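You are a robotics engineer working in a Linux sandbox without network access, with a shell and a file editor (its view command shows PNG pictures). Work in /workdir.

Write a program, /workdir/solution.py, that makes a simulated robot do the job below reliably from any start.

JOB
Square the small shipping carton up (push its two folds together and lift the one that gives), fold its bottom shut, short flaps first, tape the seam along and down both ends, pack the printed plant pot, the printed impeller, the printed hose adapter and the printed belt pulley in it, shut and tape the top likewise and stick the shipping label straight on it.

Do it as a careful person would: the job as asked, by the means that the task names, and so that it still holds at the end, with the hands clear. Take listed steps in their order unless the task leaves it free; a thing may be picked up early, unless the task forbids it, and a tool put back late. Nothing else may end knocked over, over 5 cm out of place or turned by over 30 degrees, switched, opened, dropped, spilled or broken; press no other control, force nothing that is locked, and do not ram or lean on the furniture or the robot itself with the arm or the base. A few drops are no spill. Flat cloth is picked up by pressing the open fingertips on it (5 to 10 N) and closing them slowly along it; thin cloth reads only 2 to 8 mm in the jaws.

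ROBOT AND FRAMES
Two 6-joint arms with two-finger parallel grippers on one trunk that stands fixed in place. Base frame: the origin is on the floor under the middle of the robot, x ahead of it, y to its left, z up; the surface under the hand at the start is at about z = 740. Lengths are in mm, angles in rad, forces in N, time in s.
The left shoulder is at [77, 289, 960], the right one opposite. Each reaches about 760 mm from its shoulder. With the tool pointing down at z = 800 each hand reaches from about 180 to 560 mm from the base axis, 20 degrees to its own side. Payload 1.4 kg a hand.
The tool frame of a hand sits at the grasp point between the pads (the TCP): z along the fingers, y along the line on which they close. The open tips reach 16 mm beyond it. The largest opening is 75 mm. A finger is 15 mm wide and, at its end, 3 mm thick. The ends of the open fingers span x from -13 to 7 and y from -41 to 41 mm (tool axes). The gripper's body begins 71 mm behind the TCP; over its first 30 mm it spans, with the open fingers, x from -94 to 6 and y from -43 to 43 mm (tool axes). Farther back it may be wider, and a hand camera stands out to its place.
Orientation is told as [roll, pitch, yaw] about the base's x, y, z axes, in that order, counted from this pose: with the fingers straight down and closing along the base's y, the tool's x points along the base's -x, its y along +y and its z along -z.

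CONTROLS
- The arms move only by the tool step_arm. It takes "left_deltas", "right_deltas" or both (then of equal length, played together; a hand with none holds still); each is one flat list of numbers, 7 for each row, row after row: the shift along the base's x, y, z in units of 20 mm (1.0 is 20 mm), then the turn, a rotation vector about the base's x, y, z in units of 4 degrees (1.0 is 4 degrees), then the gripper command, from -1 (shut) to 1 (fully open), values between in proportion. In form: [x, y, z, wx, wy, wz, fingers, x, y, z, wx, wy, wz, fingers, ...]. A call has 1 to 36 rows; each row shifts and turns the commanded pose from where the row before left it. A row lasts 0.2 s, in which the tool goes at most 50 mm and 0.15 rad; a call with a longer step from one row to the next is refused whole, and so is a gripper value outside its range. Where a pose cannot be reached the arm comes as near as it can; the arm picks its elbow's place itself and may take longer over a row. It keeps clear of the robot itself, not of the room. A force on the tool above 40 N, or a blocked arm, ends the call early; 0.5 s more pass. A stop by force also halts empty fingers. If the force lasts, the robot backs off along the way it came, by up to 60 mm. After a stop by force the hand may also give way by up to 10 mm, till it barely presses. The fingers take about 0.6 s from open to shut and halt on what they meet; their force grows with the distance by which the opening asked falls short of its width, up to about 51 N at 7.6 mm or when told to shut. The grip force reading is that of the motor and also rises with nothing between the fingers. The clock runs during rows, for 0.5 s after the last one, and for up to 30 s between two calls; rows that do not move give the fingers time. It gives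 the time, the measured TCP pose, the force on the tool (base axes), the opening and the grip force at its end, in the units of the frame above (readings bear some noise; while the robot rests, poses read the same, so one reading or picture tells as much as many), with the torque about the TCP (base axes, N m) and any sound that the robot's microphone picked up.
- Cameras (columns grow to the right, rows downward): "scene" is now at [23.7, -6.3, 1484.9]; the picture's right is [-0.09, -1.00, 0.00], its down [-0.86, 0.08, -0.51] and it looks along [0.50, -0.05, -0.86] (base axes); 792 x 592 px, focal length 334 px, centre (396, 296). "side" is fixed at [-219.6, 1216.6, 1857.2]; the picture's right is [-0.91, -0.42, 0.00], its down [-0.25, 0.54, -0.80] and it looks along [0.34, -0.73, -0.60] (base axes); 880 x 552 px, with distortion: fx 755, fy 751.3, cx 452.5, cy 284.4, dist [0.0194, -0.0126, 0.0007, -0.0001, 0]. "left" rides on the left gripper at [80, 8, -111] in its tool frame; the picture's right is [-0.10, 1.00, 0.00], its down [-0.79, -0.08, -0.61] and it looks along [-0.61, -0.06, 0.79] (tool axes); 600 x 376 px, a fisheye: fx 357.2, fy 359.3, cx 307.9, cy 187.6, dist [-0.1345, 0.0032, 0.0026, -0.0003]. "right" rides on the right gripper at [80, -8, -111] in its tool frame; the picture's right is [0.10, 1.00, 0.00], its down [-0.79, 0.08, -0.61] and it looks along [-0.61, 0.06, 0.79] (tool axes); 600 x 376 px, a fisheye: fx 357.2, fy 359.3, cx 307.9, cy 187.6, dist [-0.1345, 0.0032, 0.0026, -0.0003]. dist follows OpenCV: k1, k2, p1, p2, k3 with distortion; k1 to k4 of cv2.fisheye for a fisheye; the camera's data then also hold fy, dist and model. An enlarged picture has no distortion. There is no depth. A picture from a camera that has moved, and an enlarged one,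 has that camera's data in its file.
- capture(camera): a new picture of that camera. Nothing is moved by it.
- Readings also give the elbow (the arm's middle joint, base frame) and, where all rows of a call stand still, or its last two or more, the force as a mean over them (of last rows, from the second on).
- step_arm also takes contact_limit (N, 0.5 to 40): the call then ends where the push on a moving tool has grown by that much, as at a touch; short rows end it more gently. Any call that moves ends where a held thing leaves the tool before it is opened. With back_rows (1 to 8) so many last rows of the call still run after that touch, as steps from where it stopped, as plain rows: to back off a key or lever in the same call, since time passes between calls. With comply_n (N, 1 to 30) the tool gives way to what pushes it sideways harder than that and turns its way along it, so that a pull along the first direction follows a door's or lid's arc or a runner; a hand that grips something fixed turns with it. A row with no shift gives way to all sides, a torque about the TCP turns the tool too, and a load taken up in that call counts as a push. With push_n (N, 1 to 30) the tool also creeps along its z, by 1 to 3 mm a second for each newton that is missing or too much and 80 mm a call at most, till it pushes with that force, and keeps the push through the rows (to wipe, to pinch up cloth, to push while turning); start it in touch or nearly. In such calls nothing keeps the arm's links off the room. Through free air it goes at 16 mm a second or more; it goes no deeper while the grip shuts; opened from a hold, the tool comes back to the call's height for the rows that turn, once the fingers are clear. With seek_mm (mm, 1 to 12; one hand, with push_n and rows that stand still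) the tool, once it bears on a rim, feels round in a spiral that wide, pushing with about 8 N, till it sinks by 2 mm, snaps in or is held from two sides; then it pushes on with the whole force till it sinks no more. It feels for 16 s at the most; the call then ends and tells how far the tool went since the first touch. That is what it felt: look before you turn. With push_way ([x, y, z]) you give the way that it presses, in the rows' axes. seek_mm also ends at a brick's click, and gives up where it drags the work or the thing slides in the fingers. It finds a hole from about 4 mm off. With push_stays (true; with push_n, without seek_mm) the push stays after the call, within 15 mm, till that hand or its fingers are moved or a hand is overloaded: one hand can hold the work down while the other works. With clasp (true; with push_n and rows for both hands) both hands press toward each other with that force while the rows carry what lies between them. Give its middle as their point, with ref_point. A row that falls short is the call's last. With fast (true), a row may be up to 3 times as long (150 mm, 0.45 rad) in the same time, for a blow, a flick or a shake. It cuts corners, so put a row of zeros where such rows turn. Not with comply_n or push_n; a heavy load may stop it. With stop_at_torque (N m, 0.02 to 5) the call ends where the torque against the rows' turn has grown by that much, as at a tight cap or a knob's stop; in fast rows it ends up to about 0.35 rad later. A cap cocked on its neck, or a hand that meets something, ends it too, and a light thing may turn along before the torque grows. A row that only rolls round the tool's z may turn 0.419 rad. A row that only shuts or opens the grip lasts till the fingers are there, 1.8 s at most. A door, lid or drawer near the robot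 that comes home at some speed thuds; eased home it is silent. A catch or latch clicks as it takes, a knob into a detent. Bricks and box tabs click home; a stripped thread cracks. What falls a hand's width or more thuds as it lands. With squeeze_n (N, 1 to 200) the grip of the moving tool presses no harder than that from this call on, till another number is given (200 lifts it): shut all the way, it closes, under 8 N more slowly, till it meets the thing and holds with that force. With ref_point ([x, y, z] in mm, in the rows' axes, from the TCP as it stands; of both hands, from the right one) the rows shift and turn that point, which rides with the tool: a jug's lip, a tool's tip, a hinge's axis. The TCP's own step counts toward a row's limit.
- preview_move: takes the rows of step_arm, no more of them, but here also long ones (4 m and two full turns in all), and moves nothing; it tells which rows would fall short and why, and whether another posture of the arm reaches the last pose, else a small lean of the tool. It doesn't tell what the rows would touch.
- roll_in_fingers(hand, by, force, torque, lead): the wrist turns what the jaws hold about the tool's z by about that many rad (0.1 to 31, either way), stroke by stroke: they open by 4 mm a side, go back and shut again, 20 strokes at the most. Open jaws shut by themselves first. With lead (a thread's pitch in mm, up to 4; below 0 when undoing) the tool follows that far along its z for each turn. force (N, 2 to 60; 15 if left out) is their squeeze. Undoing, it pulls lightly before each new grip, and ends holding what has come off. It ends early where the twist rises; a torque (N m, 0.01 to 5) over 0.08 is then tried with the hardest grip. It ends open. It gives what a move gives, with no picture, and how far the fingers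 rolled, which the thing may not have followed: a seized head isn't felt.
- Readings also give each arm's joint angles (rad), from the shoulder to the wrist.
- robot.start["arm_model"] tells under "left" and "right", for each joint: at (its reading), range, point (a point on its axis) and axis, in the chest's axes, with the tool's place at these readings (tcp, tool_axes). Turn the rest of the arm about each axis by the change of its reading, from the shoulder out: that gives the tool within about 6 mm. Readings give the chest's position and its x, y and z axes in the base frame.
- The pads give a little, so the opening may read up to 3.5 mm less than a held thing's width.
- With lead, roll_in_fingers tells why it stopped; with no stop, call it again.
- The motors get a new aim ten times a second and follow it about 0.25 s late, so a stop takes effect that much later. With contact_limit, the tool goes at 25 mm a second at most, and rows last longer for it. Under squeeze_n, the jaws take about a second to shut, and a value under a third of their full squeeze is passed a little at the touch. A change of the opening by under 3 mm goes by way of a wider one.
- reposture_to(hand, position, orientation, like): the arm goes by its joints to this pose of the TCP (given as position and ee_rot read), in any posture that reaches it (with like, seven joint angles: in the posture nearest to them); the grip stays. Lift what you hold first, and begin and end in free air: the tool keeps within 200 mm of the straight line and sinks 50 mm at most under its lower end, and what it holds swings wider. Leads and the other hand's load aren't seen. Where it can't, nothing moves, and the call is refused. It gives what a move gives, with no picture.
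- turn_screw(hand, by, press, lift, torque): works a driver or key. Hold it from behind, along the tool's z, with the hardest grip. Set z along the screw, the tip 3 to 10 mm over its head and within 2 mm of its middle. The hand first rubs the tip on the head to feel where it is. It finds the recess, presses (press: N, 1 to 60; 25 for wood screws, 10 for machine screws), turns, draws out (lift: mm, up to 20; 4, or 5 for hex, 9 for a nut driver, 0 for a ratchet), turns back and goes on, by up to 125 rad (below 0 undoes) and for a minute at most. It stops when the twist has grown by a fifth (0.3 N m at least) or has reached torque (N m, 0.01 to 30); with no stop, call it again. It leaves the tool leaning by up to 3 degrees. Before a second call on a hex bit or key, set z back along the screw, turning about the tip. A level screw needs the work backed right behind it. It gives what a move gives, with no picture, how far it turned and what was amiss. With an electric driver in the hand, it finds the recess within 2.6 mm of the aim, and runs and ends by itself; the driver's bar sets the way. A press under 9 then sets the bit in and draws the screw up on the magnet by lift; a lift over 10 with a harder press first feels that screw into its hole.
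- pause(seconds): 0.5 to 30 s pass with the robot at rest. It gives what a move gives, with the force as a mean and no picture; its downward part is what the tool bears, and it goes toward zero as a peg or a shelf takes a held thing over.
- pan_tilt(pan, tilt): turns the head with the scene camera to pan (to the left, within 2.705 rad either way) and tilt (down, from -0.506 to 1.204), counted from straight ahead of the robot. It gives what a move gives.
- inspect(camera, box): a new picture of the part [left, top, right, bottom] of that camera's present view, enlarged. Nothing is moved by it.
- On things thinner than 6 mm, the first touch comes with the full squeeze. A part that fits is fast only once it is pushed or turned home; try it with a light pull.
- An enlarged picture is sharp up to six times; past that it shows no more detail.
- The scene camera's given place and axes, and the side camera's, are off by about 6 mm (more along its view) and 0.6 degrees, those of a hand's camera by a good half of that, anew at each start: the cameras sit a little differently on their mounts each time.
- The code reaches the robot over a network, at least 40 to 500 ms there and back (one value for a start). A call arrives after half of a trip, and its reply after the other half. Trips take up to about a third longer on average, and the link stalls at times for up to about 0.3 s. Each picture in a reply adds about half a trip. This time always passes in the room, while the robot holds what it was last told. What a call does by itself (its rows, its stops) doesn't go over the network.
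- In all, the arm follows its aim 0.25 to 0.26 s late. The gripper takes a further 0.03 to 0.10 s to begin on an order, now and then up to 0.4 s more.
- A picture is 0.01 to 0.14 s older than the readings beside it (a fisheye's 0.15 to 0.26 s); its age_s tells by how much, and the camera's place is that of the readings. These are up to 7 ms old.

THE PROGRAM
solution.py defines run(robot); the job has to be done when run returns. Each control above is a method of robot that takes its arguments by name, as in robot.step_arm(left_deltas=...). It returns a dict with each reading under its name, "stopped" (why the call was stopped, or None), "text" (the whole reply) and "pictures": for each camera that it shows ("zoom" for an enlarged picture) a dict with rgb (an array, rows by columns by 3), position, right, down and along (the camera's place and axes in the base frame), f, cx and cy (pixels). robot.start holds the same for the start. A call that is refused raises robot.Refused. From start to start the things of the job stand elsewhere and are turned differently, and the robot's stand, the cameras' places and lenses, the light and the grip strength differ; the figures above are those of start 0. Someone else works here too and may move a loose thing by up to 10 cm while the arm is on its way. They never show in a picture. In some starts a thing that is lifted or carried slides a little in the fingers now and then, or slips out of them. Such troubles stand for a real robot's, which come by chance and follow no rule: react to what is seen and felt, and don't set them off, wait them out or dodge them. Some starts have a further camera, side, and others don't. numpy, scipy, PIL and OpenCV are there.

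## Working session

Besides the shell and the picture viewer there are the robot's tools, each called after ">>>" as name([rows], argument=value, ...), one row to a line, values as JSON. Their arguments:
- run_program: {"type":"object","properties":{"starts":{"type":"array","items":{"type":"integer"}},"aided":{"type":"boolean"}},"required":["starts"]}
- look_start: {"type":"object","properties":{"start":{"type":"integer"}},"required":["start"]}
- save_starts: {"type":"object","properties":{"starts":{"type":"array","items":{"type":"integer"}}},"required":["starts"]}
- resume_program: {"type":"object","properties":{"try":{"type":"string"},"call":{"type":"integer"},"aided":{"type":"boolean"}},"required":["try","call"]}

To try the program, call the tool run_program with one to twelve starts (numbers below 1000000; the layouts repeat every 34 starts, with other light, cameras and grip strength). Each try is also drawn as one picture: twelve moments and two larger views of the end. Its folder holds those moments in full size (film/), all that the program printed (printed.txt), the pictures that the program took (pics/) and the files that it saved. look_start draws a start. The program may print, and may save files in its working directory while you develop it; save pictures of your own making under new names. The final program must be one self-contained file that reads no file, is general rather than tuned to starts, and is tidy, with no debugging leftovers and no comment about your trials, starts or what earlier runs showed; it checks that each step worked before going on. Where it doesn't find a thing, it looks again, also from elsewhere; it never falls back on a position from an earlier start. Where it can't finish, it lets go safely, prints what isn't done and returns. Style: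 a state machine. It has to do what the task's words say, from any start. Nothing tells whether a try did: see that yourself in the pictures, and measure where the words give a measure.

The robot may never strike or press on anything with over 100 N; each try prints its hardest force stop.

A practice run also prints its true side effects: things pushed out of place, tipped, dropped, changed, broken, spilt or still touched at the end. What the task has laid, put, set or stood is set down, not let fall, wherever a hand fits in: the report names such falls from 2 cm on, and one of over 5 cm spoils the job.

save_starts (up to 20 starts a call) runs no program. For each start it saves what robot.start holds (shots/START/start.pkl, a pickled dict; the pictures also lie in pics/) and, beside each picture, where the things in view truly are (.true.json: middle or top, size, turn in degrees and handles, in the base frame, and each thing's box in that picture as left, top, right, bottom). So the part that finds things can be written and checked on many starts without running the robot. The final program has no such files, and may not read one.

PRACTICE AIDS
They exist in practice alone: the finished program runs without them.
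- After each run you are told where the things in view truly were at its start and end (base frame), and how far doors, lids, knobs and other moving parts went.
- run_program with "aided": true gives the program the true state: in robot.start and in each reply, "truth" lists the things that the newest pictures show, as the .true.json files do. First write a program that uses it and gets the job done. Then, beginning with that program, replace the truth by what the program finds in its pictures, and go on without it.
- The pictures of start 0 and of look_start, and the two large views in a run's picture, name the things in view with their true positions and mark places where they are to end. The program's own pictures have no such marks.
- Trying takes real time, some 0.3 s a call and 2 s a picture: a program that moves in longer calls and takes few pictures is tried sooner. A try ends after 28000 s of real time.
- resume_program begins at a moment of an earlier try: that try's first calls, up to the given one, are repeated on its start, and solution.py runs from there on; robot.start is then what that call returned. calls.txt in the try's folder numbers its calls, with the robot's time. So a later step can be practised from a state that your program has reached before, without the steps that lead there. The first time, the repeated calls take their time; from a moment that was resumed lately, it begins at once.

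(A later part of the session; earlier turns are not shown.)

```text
truly, at the start (base frame, mm): small shipping carton middle [380.0, 35.0, 742.0], turned -90.0 degrees; printed plant pot middle [262.0, 386.0, 764.0], turned -70.0 degrees; small shipping carton inside top [335.0, 35.0, 818.0], turned -90.0 degrees; printed impeller middle [272.0, 264.0, 753.0], turned -128.0 degrees; printed hose adapter middle [229.0, -287.0, 759.0], turned 144.0 degrees; printed belt pulley middle [264.0, -362.0, 751.0], turned -97.0 degrees; shipping label middle [492.0, 257.0, 815.0], turned -45.0 degrees; small shipping carton back bottom flap middle [291.0, -115.0, 751.0], turned to 0.0 degrees (shut 90.0, open 0.0); small shipping carton back wall middle [380.0, -115.0, 751.0], turned to 178.0 degrees (shut 90.0, open 0.0); small shipping carton back top flap middle [469.0, -115.0, 751.0], turned to 0.0 degrees (shut 90.0, open 0.0); small shipping carton left bottom flap middle [295.0, 70.0, 748.0], turned to 0.0 degrees (shut 90.0, open 0.0); small shipping carton left wall middle [380.0, 70.0, 748.0], turned to 2.0 degrees (shut 90.0, open 0.0); label feeder middle [511.0, 276.0, 777.0], turned -45.0 degrees; small shipping carton front bottom flap middle [291.0, 35.0, 742.0], turned to 0.0 degrees (shut 90.0, open 0.0); small shipping carton left top flap middle [465.0, 70.0, 748.0], turned to 0.0 degrees (shut 90.0, open 0.0); small shipping carton front top flap middle [469.0, 35.0, 742.0], turned to 0.0 degrees (shut 90.0, open 0.0)
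truly, at the end (base frame, mm): small shipping carton middle [487.0, -27.0, 792.0], turned -40.0 degrees; printed plant pot middle [432.0, -122.0, 767.0], turned -176.0 degrees; small shipping carton inside top [438.0, -86.0, 748.0], turned -40.0 degrees; printed impeller middle [511.0, -128.0, 760.0], turned 145.0 degrees; printed hose adapter middle [440.0, -72.0, 764.0], turned 20.0 degrees; printed belt pulley middle [377.0, -90.0, 758.0], turned 142.0 degrees; shipping label middle [422.0, -98.0, 845.0], turned -127.0 degrees; small shipping carton back top flap middle [418.0, -120.0, 843.0], turned to 90.2 degrees (shut 90.0, open 0.0); small shipping carton right top flap middle [496.0, -137.0, 839.0], turned to 90.5 degrees (shut 90.0, open 0.0); small shipping carton back wall middle [393.0, -149.0, 792.0], turned to 92.6 degrees (shut 90.0, open 0.0); small shipping carton front top flap middle [463.0, -57.0, 843.0], turned to 90.3 degrees (shut 90.0, open 0.0); small shipping carton left top flap middle [385.0, -39.0, 836.0], turned to 94.6 degrees (shut 90.0, open 0.0)
truly, parts that move: small shipping carton back bottom flap turns from 90 (shut) to 0 (open) degrees: 0 at the start, -2.7 to 90.7 on the way, 90 at the end; small shipping carton back wall turns from 90 (shut) to 0 (open) degrees: 178 at the start, 45 to 178 on the way, 92.6 at the end; small shipping carton back top flap turns from 90 (shut) to 0 (open) degrees: 0 at the start, -24.5 to 90.4 on the way, 90.2 at the end; small shipping carton left bottom flap turns from 90 (shut) to 0 (open) degrees: 0 at the start, 0 to 168.5 on the way, 89.7 at the end; small shipping carton left wall turns from 90 (shut) to 0 (open) degrees: 2 at the start, 2 to 135 on the way, 87.4 at the end; small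 shipping carton front bottom flap turns from 90 (shut) to 0 (open) degrees: 0 at the start, -0.1 to 90.6 on the way, 90 at the end; small shipping carton left top flap turns from 90 (shut) to 0 (open) degrees: 0 at the start, -21.4 to 156.1 on the way, 94.6 at the end; small shipping carton front top flap turns from 90 (shut) to 0 (open) degrees: 0 at the start, -23.2 to 90.4 on the way, 90.3 at the end

start 12: the program ran to its end; ended at 382 s after 191 calls; force stops 0; side effects: order box back bottom is still touched; order box front bottom is still touched; picture: runs/119_start12/film.png
truly, at the start (base frame, mm): small shipping carton middle [447.0, 88.0, 742.0], turned -88.0 degrees; printed plant pot middle [481.0, 465.0, 764.0], turned 58.0 degrees; small shipping carton inside top [402.0, 87.0, 818.0], turned -88.0 degrees; printed impeller middle [414.0, 333.0, 753.0], turned -19.0 degrees; printed hose adapter middle [433.0, -208.0, 759.0], turned -24.0 degrees; printed belt pulley middle [403.0, -368.0, 751.0], turned -136.0 degrees; shipping label middle [600.0, 331.0, 815.0], turned -46.0 degrees; small shipping carton back bottom flap middle [362.0, -64.0, 751.0], turned to 0.0 degrees (shut 90.0, open 0.0); cooling duct middle [455.0, 582.0, 750.0], turned -90.0 degrees; small shipping carton front bottom flap middle [358.0, 86.0, 742.0], turned to 0.0 degrees (shut 90.0, open 0.0); steel thumb nut middle [450.0, 700.0, 749.0], turned -90.0 degrees; small shipping carton back wall middle [451.0, -61.0, 751.0], turned to 178.0 degrees (shut 90.0, open 0.0); small shipping carton left bottom flap middle [361.0, 121.0, 748.0], turned to 0.0 degrees (shut 90.0, open 0.0); silicone heater cover middle [540.0, 570.0, 751.0],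 turned -90.0 degrees; small shipping carton left wall middle [446.0, 123.0, 748.0], turned to 2.0 degrees (shut 90.0, open 0.0); small shipping carton back top flap middle [540.0, -59.0, 751.0], turned to 0.0 degrees (shut 90.0, open 0.0)
truly, at the end (base frame, mm): small shipping carton middle [433.0, -134.0, 879.0], turned -40.0 degrees; printed plant pot middle [481.0, 465.0, 764.0], turned 58.0 degrees; small shipping carton inside top [478.0, -72.0, 923.0], turned -40.0 degrees; printed impeller middle [414.0, 333.0, 753.0], turned -19.0 degrees; printed hose adapter middle [475.0, -371.0, 759.0], turned -133.0 degrees; printed belt pulley middle [403.0, -368.0, 751.0], turned -136.0 degrees; shipping label middle [600.0, 331.0, 815.0], turned -46.0 degrees; small shipping carton left bottom flap middle [424.0, -27.0, 912.0], turned to 95.5 degrees (shut 90.0, open 0.0); small shipping carton left wall middle [400.0, -5.0, 865.0], turned to 87.9 degrees (shut 90.0, open 0.0); small shipping carton front bottom flap middle [453.0, -101.0, 929.0], turned to 90.5 degrees (shut 90.0, open 0.0); small shipping carton back bottom flap middle [506.0, -45.0, 931.0], turned to 88.2 degrees (shut 90.0, open 0.0); small shipping carton back wall middle [536.0, -20.0, 879.0], turned to 92.1 degrees (shut 90.0, open 0.0); small shipping carton right bottom flap middle [537.0, -120.0, 931.0], turned to 96.1 degrees (shut 90.0, open 0.0); small shipping carton left top flap middle [408.0, -13.0, 781.0], turned to 0.6 degrees (shut 90.0, open 0.0); small shipping carton back top flap middle [544.0, -28.0, 791.0], turned to 0.2 degrees (shut 90.0, open 0.0); small shipping carton front top flap middle [442.0, -141.0, 791.0], turned to 1.4 degrees (shut 90.0, open 0.0)
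truly, parts that move: small shipping carton back bottom flap turns from 90 (shut) to 0 (open) degrees: 0 at the start, 0 to 88.9 on the way, 88.2 at the end; small shipping carton front bottom flap turns from 90 (shut) to 0 (open) degrees: 0 at the start, -0.1 to 90.7 on the way, 90.5 at the end; small shipping carton back wall turns from 90 (shut) to 0 (open) degrees: 178 at the start, 45 to 178 on the way, 92.1 at the end; small shipping carton left bottom flap turns from 90 (shut) to 0 (open) degrees: 0 at the start, 0 to 158.4 on the way, 95.5 at the end; small shipping carton left wall turns from 90 (shut) to 0 (open) degrees: 2 at the start, 2 to 135 on the way, 87.9 at the end; small shipping carton back top flap turns from 90 (shut) to 0 (open) degrees: 0 at the start, 0 to 1.3 on the way, 0.2 at the end; small shipping carton front top flap turns from 90 (shut) to 0 (open) degrees: 0 at the start, 0 to 1.8 on the way, 1.4 at the end; small shipping carton left top flap turns from 90 (shut) to 0 (open) degrees: 0 at the start, 0 to 1.5 on the way, 0.6 at the end

start 18: the program ran to its end; ended at 1108 s after 577 calls; force stops 0; side effects: none; picture: runs/119_start18/film.png
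truly, at the start (base frame, mm): printed plant pot middle [477.0, 252.0, 764.0], turned 31.0 degrees; small shipping carton inside top [475.0, 79.0, 818.0], turned -107.0 degrees; printed impeller middle [330.0, 293.0, 753.0], turned 8.0 degrees; printed hose adapter middle [352.0, -212.0, 759.0], turned -62.0 degrees; printed belt pulley middle [385.0, -379.0, 751.0], turned -9.0 degrees; shipping label middle [592.0, 307.0, 815.0], turned -45.0 degrees; small shipping carton back bottom flap middle [388.0, -51.0, 751.0], turned to 0.0 degrees (shut 90.0, open 0.0); small shipping carton right bottom flap middle [382.0, -86.0, 744.0], turned to -0.0 degrees (shut 90.0, open 0.0); small shipping carton back wall middle [473.0, -78.0, 751.0], turned to 178.0 degrees (shut 90.0, open 0.0); small shipping carton right wall middle [463.0, -111.0, 744.0], turned to 2.0 degrees (shut 90.0, open 0.0); small shipping carton left bottom flap middle [447.0, 124.0, 748.0], turned to 0.0 degrees (shut 90.0, open 0.0); small shipping carton front bottom flap middle [433.0, 92.0, 742.0], turned to 0.0 degrees (shut 90.0, open 0.0); small shipping carton left wall middle [528.0, 99.0, 748.0], turned to 2.0 degrees (shut 90.0, open 0.0); small shipping carton right top flap middle [544.0, -136.0, 744.0], turned to -0.0 degrees (shut 90.0, open 0.0); small shipping carton back top flap middle [558.0, -104.0, 751.0], turned to 0.0 degrees (shut 90.0, open 0.0); label feeder middle [611.0, 326.0, 777.0], turned -45.0 degrees
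truly, at the end (base frame, mm): small shipping carton middle [486.0, -16.0, 792.0], turned -36.0 degrees; printed plant pot middle [439.0, -110.0, 769.0], turned -23.0 degrees; small shipping carton inside top [440.0, -78.0, 748.0], turned -36.0 degrees; printed impeller middle [502.0, -109.0, 760.0], turned 1.0 degrees; printed hose adapter middle [418.0, -40.0, 766.0], turned 13.0 degrees; printed belt pulley middle [365.0, -48.0, 758.0], turned 163.0 degrees; shipping label middle [418.0, -93.0, 845.0], turned -123.0 degrees; small shipping carton back top flap middle [417.0, -109.0, 843.0], turned to 90.3 degrees (shut 90.0, open 0.0); small shipping carton right top flap middle [499.0, -122.0, 839.0], turned to 90.6 degrees (shut 90.0, open 0.0)
truly, parts that move: small shipping carton back bottom flap turns from 90 (shut) to 0 (open) degrees: 0 at the start, -0.7 to 90.9 on the way, 90 at the end; small shipping carton right bottom flap turns from 90 (shut) to 0 (open) degrees: -0 at the start, -0 to 165.1 on the way, 89.7 at the end; small shipping carton back wall turns from 90 (shut) to 0 (open) degrees: 178 at the start, 45 to 178 on the way, 90 at the end; small shipping carton right wall turns from 90 (shut) to 0 (open) degrees: 2 at the start, 2 to 135 on the way, 90 at the end; small shipping carton left bottom flap turns from 90 (shut) to 0 (open) degrees: 0 at the start, 0 to 162.8 on the way, 89.7 at the end; small shipping carton front bottom flap turns from 90 (shut) to 0 (open) degrees: 0 at the start, -0.1 to 91.1 on the way, 90 at the end; small shipping carton left wall turns from 90 (shut) to 0 (open) degrees: 2 at the start, 2 to 90.2 on the way, 90 at the end; small shipping carton right top flap turns from 90 (shut) to 0 (open) degrees: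 -0 at the start, -15.6 to 149 on the way, 90.6 at the end

start 19: the program ran to its end; ended at 1241 s after 603 calls; force stops 0; side effects: none; picture: runs/119_start19/film.png
truly, at the start (base frame, mm): small shipping carton middle [484.0, 78.0, 742.0], turned -124.0 degrees; printed plant pot middle [427.0, 298.0, 764.0], turned -72.0 degrees; small shipping carton inside top [447.0, 103.0, 818.0], turned -124.0 degrees; printed impeller middle [476.0, 411.0, 753.0], turned 167.0 degrees; printed hose adapter middle [337.0, -349.0, 759.0], turned -131.0 degrees; printed belt pulley middle [387.0, -463.0, 751.0], turned -158.0 degrees; shipping label middle [575.0, 345.0, 815.0], turned -73.0 degrees; cooling duct middle [355.0, 532.0, 750.0], turned -90.0 degrees; steel thumb nut middle [350.0, 650.0, 749.0], turned -90.0 degrees; silicone heater cover middle [440.0, 520.0, 751.0], turned -90.0 degrees; small shipping carton right bottom flap middle [310.0, -28.0, 744.0], turned to -0.0 degrees (shut 90.0, open 0.0); small shipping carton back bottom flap middle [327.0, 3.0, 751.0], turned to 0.0 degrees (shut 90.0, open 0.0); small shipping carton back wall middle [400.0, -47.0, 751.0], turned to 178.0 degrees (shut 90.0, open 0.0); clogged nozzle middle [520.0, 534.0, 764.0], turned -90.0 degrees; new nozzle middle [520.0, 486.0, 764.0], turned -90.0 degrees; small shipping carton back top flap middle [474.0, -96.0, 751.0], turned to 0.0 degrees (shut 90.0, open 0.0)
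truly, at the end (base frame, mm): small shipping carton middle [496.0, -23.0, 793.0], turned -43.0 degrees; printed plant pot middle [436.0, -107.0, 767.0], turned -119.0 degrees; small shipping carton inside top [443.0, -79.0, 748.0], turned -43.0 degrees; printed impeller middle [510.0, -117.0, 760.0], turned 111.0 degrees; printed hose adapter middle [443.0, -51.0, 765.0], turned -93.0 degrees; printed belt pulley middle [376.0, -48.0, 758.0], turned 48.0 degrees; shipping label middle [429.0, -94.0, 845.0], turned -135.0 degrees; small shipping carton back top flap middle [421.0, -111.0, 843.0], turned to 90.2 degrees (shut 90.0, open 0.0); small shipping carton right top flap middle [498.0, -132.0, 839.0], turned to 90.4 degrees (shut 90.0, open 0.0)
truly, parts that move: small shipping carton right bottom flap turns from 90 (shut) to 0 (open) degrees: -0 at the start, -0 to 165.6 on the way, 89.7 at the end; small shipping carton back bottom flap turns from 90 (shut) to 0 (open) degrees: 0 at the start, -0.1 to 90.6 on the way, 89.9 at the end; small shipping carton back wall turns from 90 (shut) to 0 (open) degrees: 178 at the start, 45 to 178 on the way, 92 at the end; small shipping carton back top flap turns from 90 (shut) to 0 (open) degrees: 0 at the start, -25.1 to 90.5 on the way, 90.2 at the end; small shipping carton front top flap turns from 90 (shut) to 0 (open) degrees: 0 at the start, -24.4 to 90.3 on the way, 90.1 at the end; small shipping carton right top flap turns from 90 (shut) to 0 (open) degrees: -0 at the start, -23.2 to 149 on the way, 90.4 at the end; small shipping carton right wall turns from 90 (shut) to 0 (open) degrees: 2 at the start, 2 to 92.1 on the way, 88 at the end; small shipping carton left top flap turns from 90 (shut) to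 0 (open) degrees: 0 at the start, -21.6 to 156.1 on the way, 94.7 at the end

start 20: the program ran to its end; ended at 1415 s after 692 calls; force stops 0; side effects: none; picture: runs/119_start20/film.png
truly, at the start (base frame, mm): small shipping carton middle [448.0, -81.0, 742.0], turned -119.0 degrees; printed plant pot middle [331.0, 324.0, 764.0], turned 40.0 degrees; small shipping carton inside top [409.0, -59.0, 818.0], turned -119.0 degrees; printed impeller middle [445.0, 156.0, 753.0], turned -140.0 degrees; printed hose adapter middle [323.0, -382.0, 759.0], turned 178.0 degrees; printed belt pulley middle [313.0, -454.0, 751.0], turned 169.0 degrees; shipping label middle [601.0, 238.0, 815.0], turned -37.0 degrees; cooling duct middle [355.0, 482.0, 750.0], turned -90.0 degrees; silicone heater cover middle [440.0, 470.0, 751.0], turned -90.0 degrees; small shipping carton back bottom flap middle [298.0, -169.0, 751.0], turned to 0.0 degrees (shut 90.0, open 0.0); steel thumb nut middle [350.0, 600.0, 749.0], turned -90.0 degrees; small shipping carton right bottom flap middle [284.0, -202.0, 744.0], turned to -0.0 degrees (shut 90.0, open 0.0); small shipping carton back wall middle [376.0, -212.0, 751.0], turned to 178.0 degrees (shut 90.0, open 0.0); new nozzle middle [520.0, 436.0, 764.0], turned -90.0 degrees; small shipping carton front bottom flap middle [370.0, -38.0, 742.0], turned to 0.0 degrees (shut 90.0, open 0.0); clogged nozzle middle [520.0, 484.0, 764.0], turned -90.0 degrees
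truly, at the end (base frame, mm): small shipping carton middle [519.0, -34.0, 792.0], turned -44.0 degrees; printed plant pot middle [455.0, -110.0, 767.0], turned 16.0 degrees; small shipping carton inside top [466.0, -90.0, 748.0], turned -44.0 degrees; printed impeller middle [520.0, -113.0, 762.0], turned -141.0 degrees; printed hose adapter middle [464.0, -58.0, 765.0], turned -50.0 degrees; printed belt pulley middle [401.0, -55.0, 758.0], turned 142.0 degrees; shipping label middle [453.0, -98.0, 846.0], turned -135.0 degrees; small shipping carton back top flap middle [444.0, -122.0, 843.0], turned to 90.5 degrees (shut 90.0, open 0.0); small shipping carton right top flap middle [521.0, -145.0, 830.0], turned to 104.6 degrees (shut 90.0, open 0.0); small shipping carton back wall middle [417.0, -150.0, 792.0], turned to 92.6 degrees (shut 90.0, open 0.0)
truly, parts that move: small shipping carton back bottom flap turns from 90 (shut) to 0 (open) degrees: 0 at the start, -1.3 to 90.7 on the way, 90 at the end; small shipping carton right bottom flap turns from 90 (shut) to 0 (open) degrees: -0 at the start, -0 to 171.6 on the way, 91.2 at the end; small shipping carton back wall turns from 90 (shut) to 0 (open) degrees: 178 at the start, 45 to 178 on the way, 92.6 at the end; small shipping carton front bottom flap turns from 90 (shut) to 0 (open) degrees: 0 at the start, -0.1 to 90.7 on the way, 90 at the end; small shipping carton left bottom flap turns from 90 (shut) to 0 (open) degrees: 0 at the start, 0 to 172 on the way, 89.7 at the end; small shipping carton left wall turns from 90 (shut) to 0 (open) degrees: 2 at the start, 2 to 135 on the way, 87.4 at the end; small shipping carton left top flap turns from 90 (shut) to 0 (open) degrees: 0 at the start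, -28.5 to 156.1 on the way, 94.7 at the end; small shipping carton front top flap turns from 90 (shut) to 0 (open) degrees: 0 at the start, -15.3 to 90.5 on the way, 90.4 at the end

start 21: the program ran to its end; ended at 1386 s after 616 calls; force stops 0; side effects: none; picture: runs/119_start21/film.png
truly, at the start (base frame, mm): small shipping carton middle [430.0, 35.0, 742.0], turned -90.0 degrees; printed plant pot middle [374.0, 238.0, 764.0], turned -108.0 degrees; small shipping carton inside top [385.0, 35.0, 818.0], turned -90.0 degrees; printed impeller middle [607.0, 79.0, 753.0], turned -5.0 degrees; printed hose adapter middle [350.0, -300.0, 759.0], turned -50.0 degrees; printed belt pulley middle [330.0, -470.0, 751.0], turned -92.0 degrees; shipping label middle [542.0, 257.0, 815.0], turned -45.0 degrees; small shipping carton left bottom flap middle [345.0, 70.0, 748.0], turned to 0.0 degrees (shut 90.0, open 0.0); small shipping carton back bottom flap middle [341.0, -115.0, 751.0], turned to 0.0 degrees (shut 90.0, open 0.0); small shipping carton left wall middle [430.0, 70.0, 748.0], turned to 2.0 degrees (shut 90.0, open 0.0); small shipping carton front bottom flap middle [341.0, 35.0, 742.0], turned to 0.0 degrees (shut 90.0, open 0.0); small shipping carton back wall middle [430.0, -115.0, 751.0], turned to 178.0 degrees (shut 90.0, open 0.0); small shipping carton left top flap middle [515.0, 70.0, 748.0], turned to 0.0 degrees (shut 90.0, open 0.0); label feeder middle [561.0, 276.0, 777.0], turned -45.0 degrees; small shipping carton front top flap middle [519.0, 35.0, 742.0], turned to 0.0 degrees (shut 90.0, open 0.0); small shipping carton back top flap middle [519.0, -115.0, 751.0], turned to 0.0 degrees (shut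 90.0, open 0.0)
truly, at the end (base frame, mm): small shipping carton middle [498.0, -13.0, 792.0], turned -34.0 degrees; printed plant pot middle [452.0, -104.0, 767.0], turned -138.0 degrees; small shipping carton inside top [455.0, -76.0, 748.0], turned -34.0 degrees; printed impeller middle [527.0, -104.0, 760.0], turned 9.0 degrees; printed hose adapter middle [447.0, -51.0, 765.0], turned 108.0 degrees; printed belt pulley middle [380.0, -60.0, 758.0], turned 89.0 degrees; shipping label middle [428.0, -96.0, 845.0], turned -126.0 degrees; small shipping carton back top flap middle [432.0, -107.0, 843.0], turned to 90.4 degrees (shut 90.0, open 0.0); small shipping carton right top flap middle [515.0, -117.0, 839.0], turned to 90.8 degrees (shut 90.0, open 0.0); small shipping carton back wall middle [410.0, -139.0, 792.0], turned to 89.4 degrees (shut 90.0, open 0.0)
truly, parts that move: small shipping carton left bottom flap turns from 90 (shut) to 0 (open) degrees: 0 at the start, 0 to 157.3 on the way, 89.7 at the end; small shipping carton back bottom flap turns from 90 (shut) to 0 (open) degrees: 0 at the start, 0 to 90.8 on the way, 90 at the end; small shipping carton left wall turns from 90 (shut) to 0 (open) degrees: 2 at the start, 2 to 135 on the way, 90.6 at the end; small shipping carton front bottom flap turns from 90 (shut) to 0 (open) degrees: 0 at the start, -0.1 to 91 on the way, 90 at the end; small shipping carton back wall turns from 90 (shut) to 0 (open) degrees: 178 at the start, 45 to 178 on the way, 89.4 at the end; small shipping carton left top flap turns from 90 (shut) to 0 (open) degrees: 0 at the start, -28.9 to 156 on the way, 94.7 at the end; small shipping carton front top flap turns from 90 (shut) to 0 (open) degrees: 0 at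 the start, -24.6 to 90.4 on the way, 90.3 at the end; small shipping carton back top flap turns from 90 (shut) to 0 (open) degrees: 0 at the start, -27 to 90.6 on the way, 90.4 at the end

start 23: the program ran to its end; ended at 1055 s after 533 calls; force stops 0; side effects: none; picture: runs/119_start23/film.png
truly, at the start (base frame, mm): small shipping carton middle [530.0, 135.0, 742.0], turned -90.0 degrees; printed plant pot middle [489.0, 470.0, 764.0], turned -124.0 degrees; small shipping carton inside top [485.0, 135.0, 818.0], turned -90.0 degrees; printed impeller middle [428.0, 348.0, 753.0], turned -103.0 degrees; printed hose adapter middle [440.0, -166.0, 759.0], turned 170.0 degrees; printed belt pulley middle [398.0, -336.0, 751.0], turned -43.0 degrees; shipping label middle [642.0, 357.0, 815.0], turned -45.0 degrees; small shipping carton back bottom flap middle [441.0, -15.0, 751.0], turned to 0.0 degrees (shut 90.0, open 0.0); small shipping carton right bottom flap middle [445.0, -50.0, 744.0], turned to -0.0 degrees (shut 90.0, open 0.0); small shipping carton front bottom flap middle [441.0, 135.0, 742.0], turned to 0.0 degrees (shut 90.0, open 0.0); small shipping carton back wall middle [530.0, -15.0, 751.0], turned to 178.0 degrees (shut 90.0, open 0.0); small shipping carton left bottom flap middle [445.0, 170.0, 748.0], turned to 0.0 degrees (shut 90.0, open 0.0); cooling duct middle [455.0, 582.0, 750.0], turned -90.0 degrees; small shipping carton left wall middle [530.0, 170.0, 748.0], turned to 2.0 degrees (shut 90.0, open 0.0); steel thumb nut middle [450.0, 700.0, 749.0], turned -90.0 degrees; small shipping carton back top flap middle [619.0, -15.0, 751.0], turned to 0.0 degrees (shut 90.0, open 0.0)
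truly, at the end (base frame, mm): small shipping carton middle [535.0, 10.0, 792.0], turned -43.0 degrees; printed plant pot middle [476.0, -76.0, 767.0], turned 143.0 degrees; small shipping carton inside top [483.0, -46.0, 748.0], turned -43.0 degrees; printed impeller middle [548.0, -91.0, 760.0], turned -152.0 degrees; printed hose adapter middle [475.0, -14.0, 765.0], turned -129.0 degrees; printed belt pulley middle [418.0, -9.0, 758.0], turned 116.0 degrees; shipping label middle [468.0, -57.0, 845.0], turned -132.0 degrees
truly, parts that move: small shipping carton back bottom flap turns from 90 (shut) to 0 (open) degrees: 0 at the start, -3.7 to 90.6 on the way, 90 at the end; small shipping carton right bottom flap turns from 90 (shut) to 0 (open) degrees: -0 at the start, -0 to 168.9 on the way, 89.9 at the end; small shipping carton front bottom flap turns from 90 (shut) to 0 (open) degrees: 0 at the start, -0.1 to 90.7 on the way, 90 at the end; small shipping carton back wall turns from 90 (shut) to 0 (open) degrees: 178 at the start, 45 to 178 on the way, 92.5 at the end; small shipping carton left bottom flap turns from 90 (shut) to 0 (open) degrees: 0 at the start, 0 to 170.6 on the way, 89.7 at the end; small shipping carton left wall turns from 90 (shut) to 0 (open) degrees: 2 at the start, 2 to 135 on the way, 87.5 at the end; small shipping carton back top flap turns from 90 (shut) to 0 (open) degrees: 0 at the start, -28 to 90.4 on the way, 90.3 at the end; small shipping carton front top flap turns from 90 (shut) to 0 (open) degrees: 0 at the start, -17.1 to 90.4 on the way, 90.3 at the end

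start 24: the program ran to its end; ended at 632 s after 343 calls; force stops 0; side effects: none; picture: runs/119_start24/film.png
truly, at the start (base frame, mm): small shipping carton middle [518.0, 58.0, 742.0], turned -98.0 degrees; printed plant pot middle [391.0, 275.0, 764.0], turned -174.0 degrees; small shipping carton inside top [474.0, 64.0, 818.0], turned -98.0 degrees; printed impeller middle [478.0, 306.0, 753.0], turned -98.0 degrees; printed hose adapter middle [429.0, -217.0, 759.0], turned 85.0 degrees; printed belt pulley middle [391.0, -346.0, 751.0], turned -131.0 degrees; shipping label middle [666.0, 308.0, 815.0], turned -15.0 degrees; small shipping carton back bottom flap middle [409.0, -78.0, 751.0], turned to 0.0 degrees (shut 90.0, open 0.0); small shipping carton left bottom flap middle [439.0, 105.0, 748.0], turned to 0.0 degrees (shut 90.0, open 0.0); small shipping carton back wall middle [497.0, -90.0, 751.0], turned to 178.0 degrees (shut 90.0, open 0.0); small shipping carton front bottom flap middle [430.0, 71.0, 742.0], turned to 0.0 degrees (shut 90.0, open 0.0); small shipping carton left wall middle [523.0, 93.0, 748.0], turned to 2.0 degrees (shut 90.0, open 0.0); small shipping carton back top flap middle [585.0, -103.0, 751.0], turned to 0.0 degrees (shut 90.0, open 0.0); small shipping carton front top flap middle [606.0, 45.0, 742.0], turned to 0.0 degrees (shut 90.0, open 0.0); small shipping carton left top flap middle [607.0, 81.0, 748.0], turned to 0.0 degrees (shut 90.0, open 0.0); cooling duct middle [455.0, 532.0, 750.0], turned -90.0 degrees
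truly, at the end (base frame, mm): small shipping carton middle [518.0, -11.0, 792.0], turned -90.0 degrees; printed plant pot middle [410.0, 336.0, 764.0], turned -174.0 degrees; small shipping carton inside top [441.0, -11.0, 748.0], turned -90.0 degrees; printed impeller middle [478.0, 306.0, 753.0], turned -98.0 degrees; printed hose adapter middle [390.0, -437.0, 759.0], turned 138.0 degrees; printed belt pulley middle [391.0, -346.0, 751.0], turned -131.0 degrees; shipping label middle [666.0, 308.0, 815.0], turned -15.0 degrees; small shipping carton right top flap middle [441.0, -134.0, 877.0], turned to -11.8 degrees (shut 90.0, open 0.0); small shipping carton left top flap middle [441.0, 104.0, 877.0], turned to -10.5 degrees (shut 90.0, open 0.0); small shipping carton back top flap middle [357.0, -17.0, 881.0], turned to -10.1 degrees (shut 90.0, open 0.0)
truly, parts that move: small shipping carton back bottom flap turns from 90 (shut) to 0 (open) degrees: 0 at the start, -2.3 to 90.7 on the way, 90.5 at the end; small shipping carton left bottom flap turns from 90 (shut) to 0 (open) degrees: 0 at the start, 0 to 170.4 on the way, 99.8 at the end; small shipping carton back wall turns from 90 (shut) to 0 (open) degrees: 178 at the start, 45 to 178 on the way, 92.5 at the end; small shipping carton front bottom flap turns from 90 (shut) to 0 (open) degrees: 0 at the start, -0.1 to 90.7 on the way, 90.5 at the end; small shipping carton left wall turns from 90 (shut) to 0 (open) degrees: 2 at the start, 2 to 135 on the way, 87.5 at the end; small shipping carton back top flap turns from 90 (shut) to 0 (open) degrees: 0 at the start, -24.2 to 2 on the way, -10.1 at the end; small shipping carton front top flap turns from 90 (shut) to 0 (open) degrees: 0 at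 the start, -23.7 to 4.8 on the way, -10.2 at the end; small shipping carton left top flap turns from 90 (shut) to 0 (open) degrees: 0 at the start, -23.9 to 0.4 on the way, -10.5 at the end

start 25: the program ran to its end; ended at 990 s after 490 calls; force stops 0; side effects: none; picture: runs/119_start25/film.png
truly, at the start (base frame, mm): small shipping carton middle [447.0, -76.0, 742.0], turned -84.0 degrees; printed plant pot middle [392.0, 285.0, 764.0], turned -47.0 degrees; small shipping carton inside top [402.0, -81.0, 818.0], turned -84.0 degrees; printed impeller middle [353.0, 138.0, 753.0], turned 33.0 degrees; printed hose adapter middle [292.0, -353.0, 759.0], turned 76.0 degrees; printed belt pulley middle [299.0, -479.0, 751.0], turned -13.0 degrees; shipping label middle [535.0, 197.0, 815.0], turned -77.0 degrees; small shipping carton back bottom flap middle [374.0, -235.0, 751.0], turned to 0.0 degrees (shut 90.0, open 0.0); cooling duct middle [355.0, 432.0, 750.0], turned -90.0 degrees; steel thumb nut middle [350.0, 550.0, 749.0], turned -90.0 degrees; silicone heater cover middle [440.0, 420.0, 751.0], turned -90.0 degrees; small shipping carton back wall middle [463.0, -225.0, 751.0], turned to 178.0 degrees (shut 90.0, open 0.0); clogged nozzle middle [520.0, 434.0, 764.0], turned -90.0 degrees; new nozzle middle [520.0, 386.0, 764.0], turned -90.0 degrees; small shipping carton back top flap middle [551.0, -216.0, 751.0], turned to 0.0 degrees (shut 90.0, open 0.0); small shipping carton front bottom flap middle [358.0, -86.0, 742.0], turned to 0.0 degrees (shut 90.0, open 0.0)
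truly, at the end (base frame, mm): small shipping carton middle [357.0, -44.0, 792.0], turned -134.0 degrees; printed plant pot middle [267.0, 6.0, 770.0], turned 176.0 degrees; small shipping carton inside top [302.0, 10.0, 748.0], turned -134.0 degrees; printed impeller middle [256.0, -63.0, 760.0], turned -51.0 degrees; printed hose adapter middle [322.0, 6.0, 764.0], turned 140.0 degrees; printed belt pulley middle [328.0, 73.0, 758.0], turned 115.0 degrees; shipping label middle [535.0, 197.0, 815.0], turned -77.0 degrees; small shipping carton front top flap middle [364.0, -51.0, 880.0], turned to -14.4 degrees (shut 90.0, open 0.0); small shipping carton back top flap middle [239.0, 69.0, 880.0], turned to -14.9 degrees (shut 90.0, open 0.0)
truly, parts that move: small shipping carton back bottom flap turns from 90 (shut) to 0 (open) degrees: 0 at the start, -1.4 to 91 on the way, 90 at the end; small shipping carton back wall turns from 90 (shut) to 0 (open) degrees: 178 at the start, 45 to 178 on the way, 90.9 at the end; small shipping carton back top flap turns from 90 (shut) to 0 (open) degrees: 0 at the start, -30 to 2.9 on the way, -14.9 at the end; small shipping carton front bottom flap turns from 90 (shut) to 0 (open) degrees: 0 at the start, -0.1 to 90.9 on the way, 90.1 at the end; small shipping carton left bottom flap turns from 90 (shut) to 0 (open) degrees: 0 at the start, 0 to 155.8 on the way, 89.9 at the end; small shipping carton left wall turns from 90 (shut) to 0 (open) degrees: 2 at the start, 2 to 135 on the way, 89.1 at the end; small shipping carton left top flap turns from 90 (shut) to 0 (open) degrees: 0 at the start, -22.1 to 156 on the way, 89.5 at the end; small shipping carton front top flap turns from 90 (shut) to 0 (open) degrees: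 0 at the start, -31 to 2.9 on the way, -14.4 at the end
```

```bash
cd /workdir; ./rs 119
```

```text
=== 119_start11: The job is done.
=== 119_start12: tape: the move ended early: stopped in row 24 (right hand): the arm was blocked; the commanded pose is now the measured one|tape: the move ended early: stopped in row 23 (right hand): the arm was blocked; the commanded pose is now the measured one|tape: the move ended early: stopped in row 22 (right hand): the arm was blocked; the commanded pose is now the measured one|tape: the move ended early: stopped in row 23 (right hand): the arm was blocked; the commanded pose is now the measured one|== stopped
=== 119_start14: pack: the move ended early: a pose was out of reach|The job is done.
=== 119_start18: The job is done.
=== 119_start19: pack: the belt pulley is not in the hand|The job is done.
=== 119_start20: fetch_gun: the move ended early: a pose was out of reach|tape: the move ended early: a pose was out of reach|pack: the belt pulley is not in the hand|pack: the move ended early: stopped in row 5 (left hand): the held thing left the tool; the commanded pose is now the measured|tape: the move ended early: a pose was out of reach|The job is done.
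=== 119_start21: The job is done.
=== 119_start23: The job is done.
=== 119_start24: make_room: the plant pot was not under the hand|4 pack: the impeller was not under the hand|== stopped
=== 119_start25: fold_short_flaps: the short flaps did not go down|crease_short_flaps: the left hand cannot reach [472. 121. 888.]|2 crease_short_flaps: the carton does not look as it should|== stopped
=== 119_start3: make_room: the impeller was not under the hand|check_tape: the tape does not go down the end|pack: the left hand cannot reach [480. -43. 982.]|pack: the left hand cannot reach [474. -43. 982.]|2 pack: the move ended early: a pose was out of reach|== stopped
=== 119_start9: fold_long_flaps: the move ended early: a pose was out of reach|pack: the move ended early: a pose was out of reach|The job is done.
```

```bash
cd /workdir && ./rs 119 | cut -c1-220 | head -120
```

```text
=== 119_start11: The job is done.
=== 119_start12: tape: the move ended early: stopped in row 24 (right hand): the arm was blocked; the commanded pose is now the measured one|tape: the move ended early: stopped in row 23 (right hand): the arm was blocked
=== 119_start14: pack: the move ended early: a pose was out of reach|The job is done.
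=== 119_start18: The job is done.
=== 119_start19: pack: the belt pulley is not in the hand|The job is done.
=== 119_start20: fetch_gun: the move ended early: a pose was out of reach|tape: the move ended early: a pose was out of reach|pack: the belt pulley is not in the hand|pack: the move ended early: stopped in row 5 (left ha
=== 119_start21: The job is done.
=== 119_start23: The job is done.
=== 119_start24: make_room: the plant pot was not under the hand|4 pack: the impeller was not under the hand|== stopped
=== 119_start25: fold_short_flaps: the short flaps did not go down|crease_short_flaps: the left hand cannot reach [472. 121. 888.]|2 crease_short_flaps: the carton does not look as it should|== stopped
=== 119_start3: make_room: the impeller was not under the hand|check_tape: the tape does not go down the end|pack: the left hand cannot reach [480. -43. 982.]|pack: the left hand cannot reach [474. -43. 982.]|2 pack: the
=== 119_start9: fold_long_flaps: the move ended early: a pose was out of reach|pack: the move ended early: a pose was out of reach|The job is done.
```

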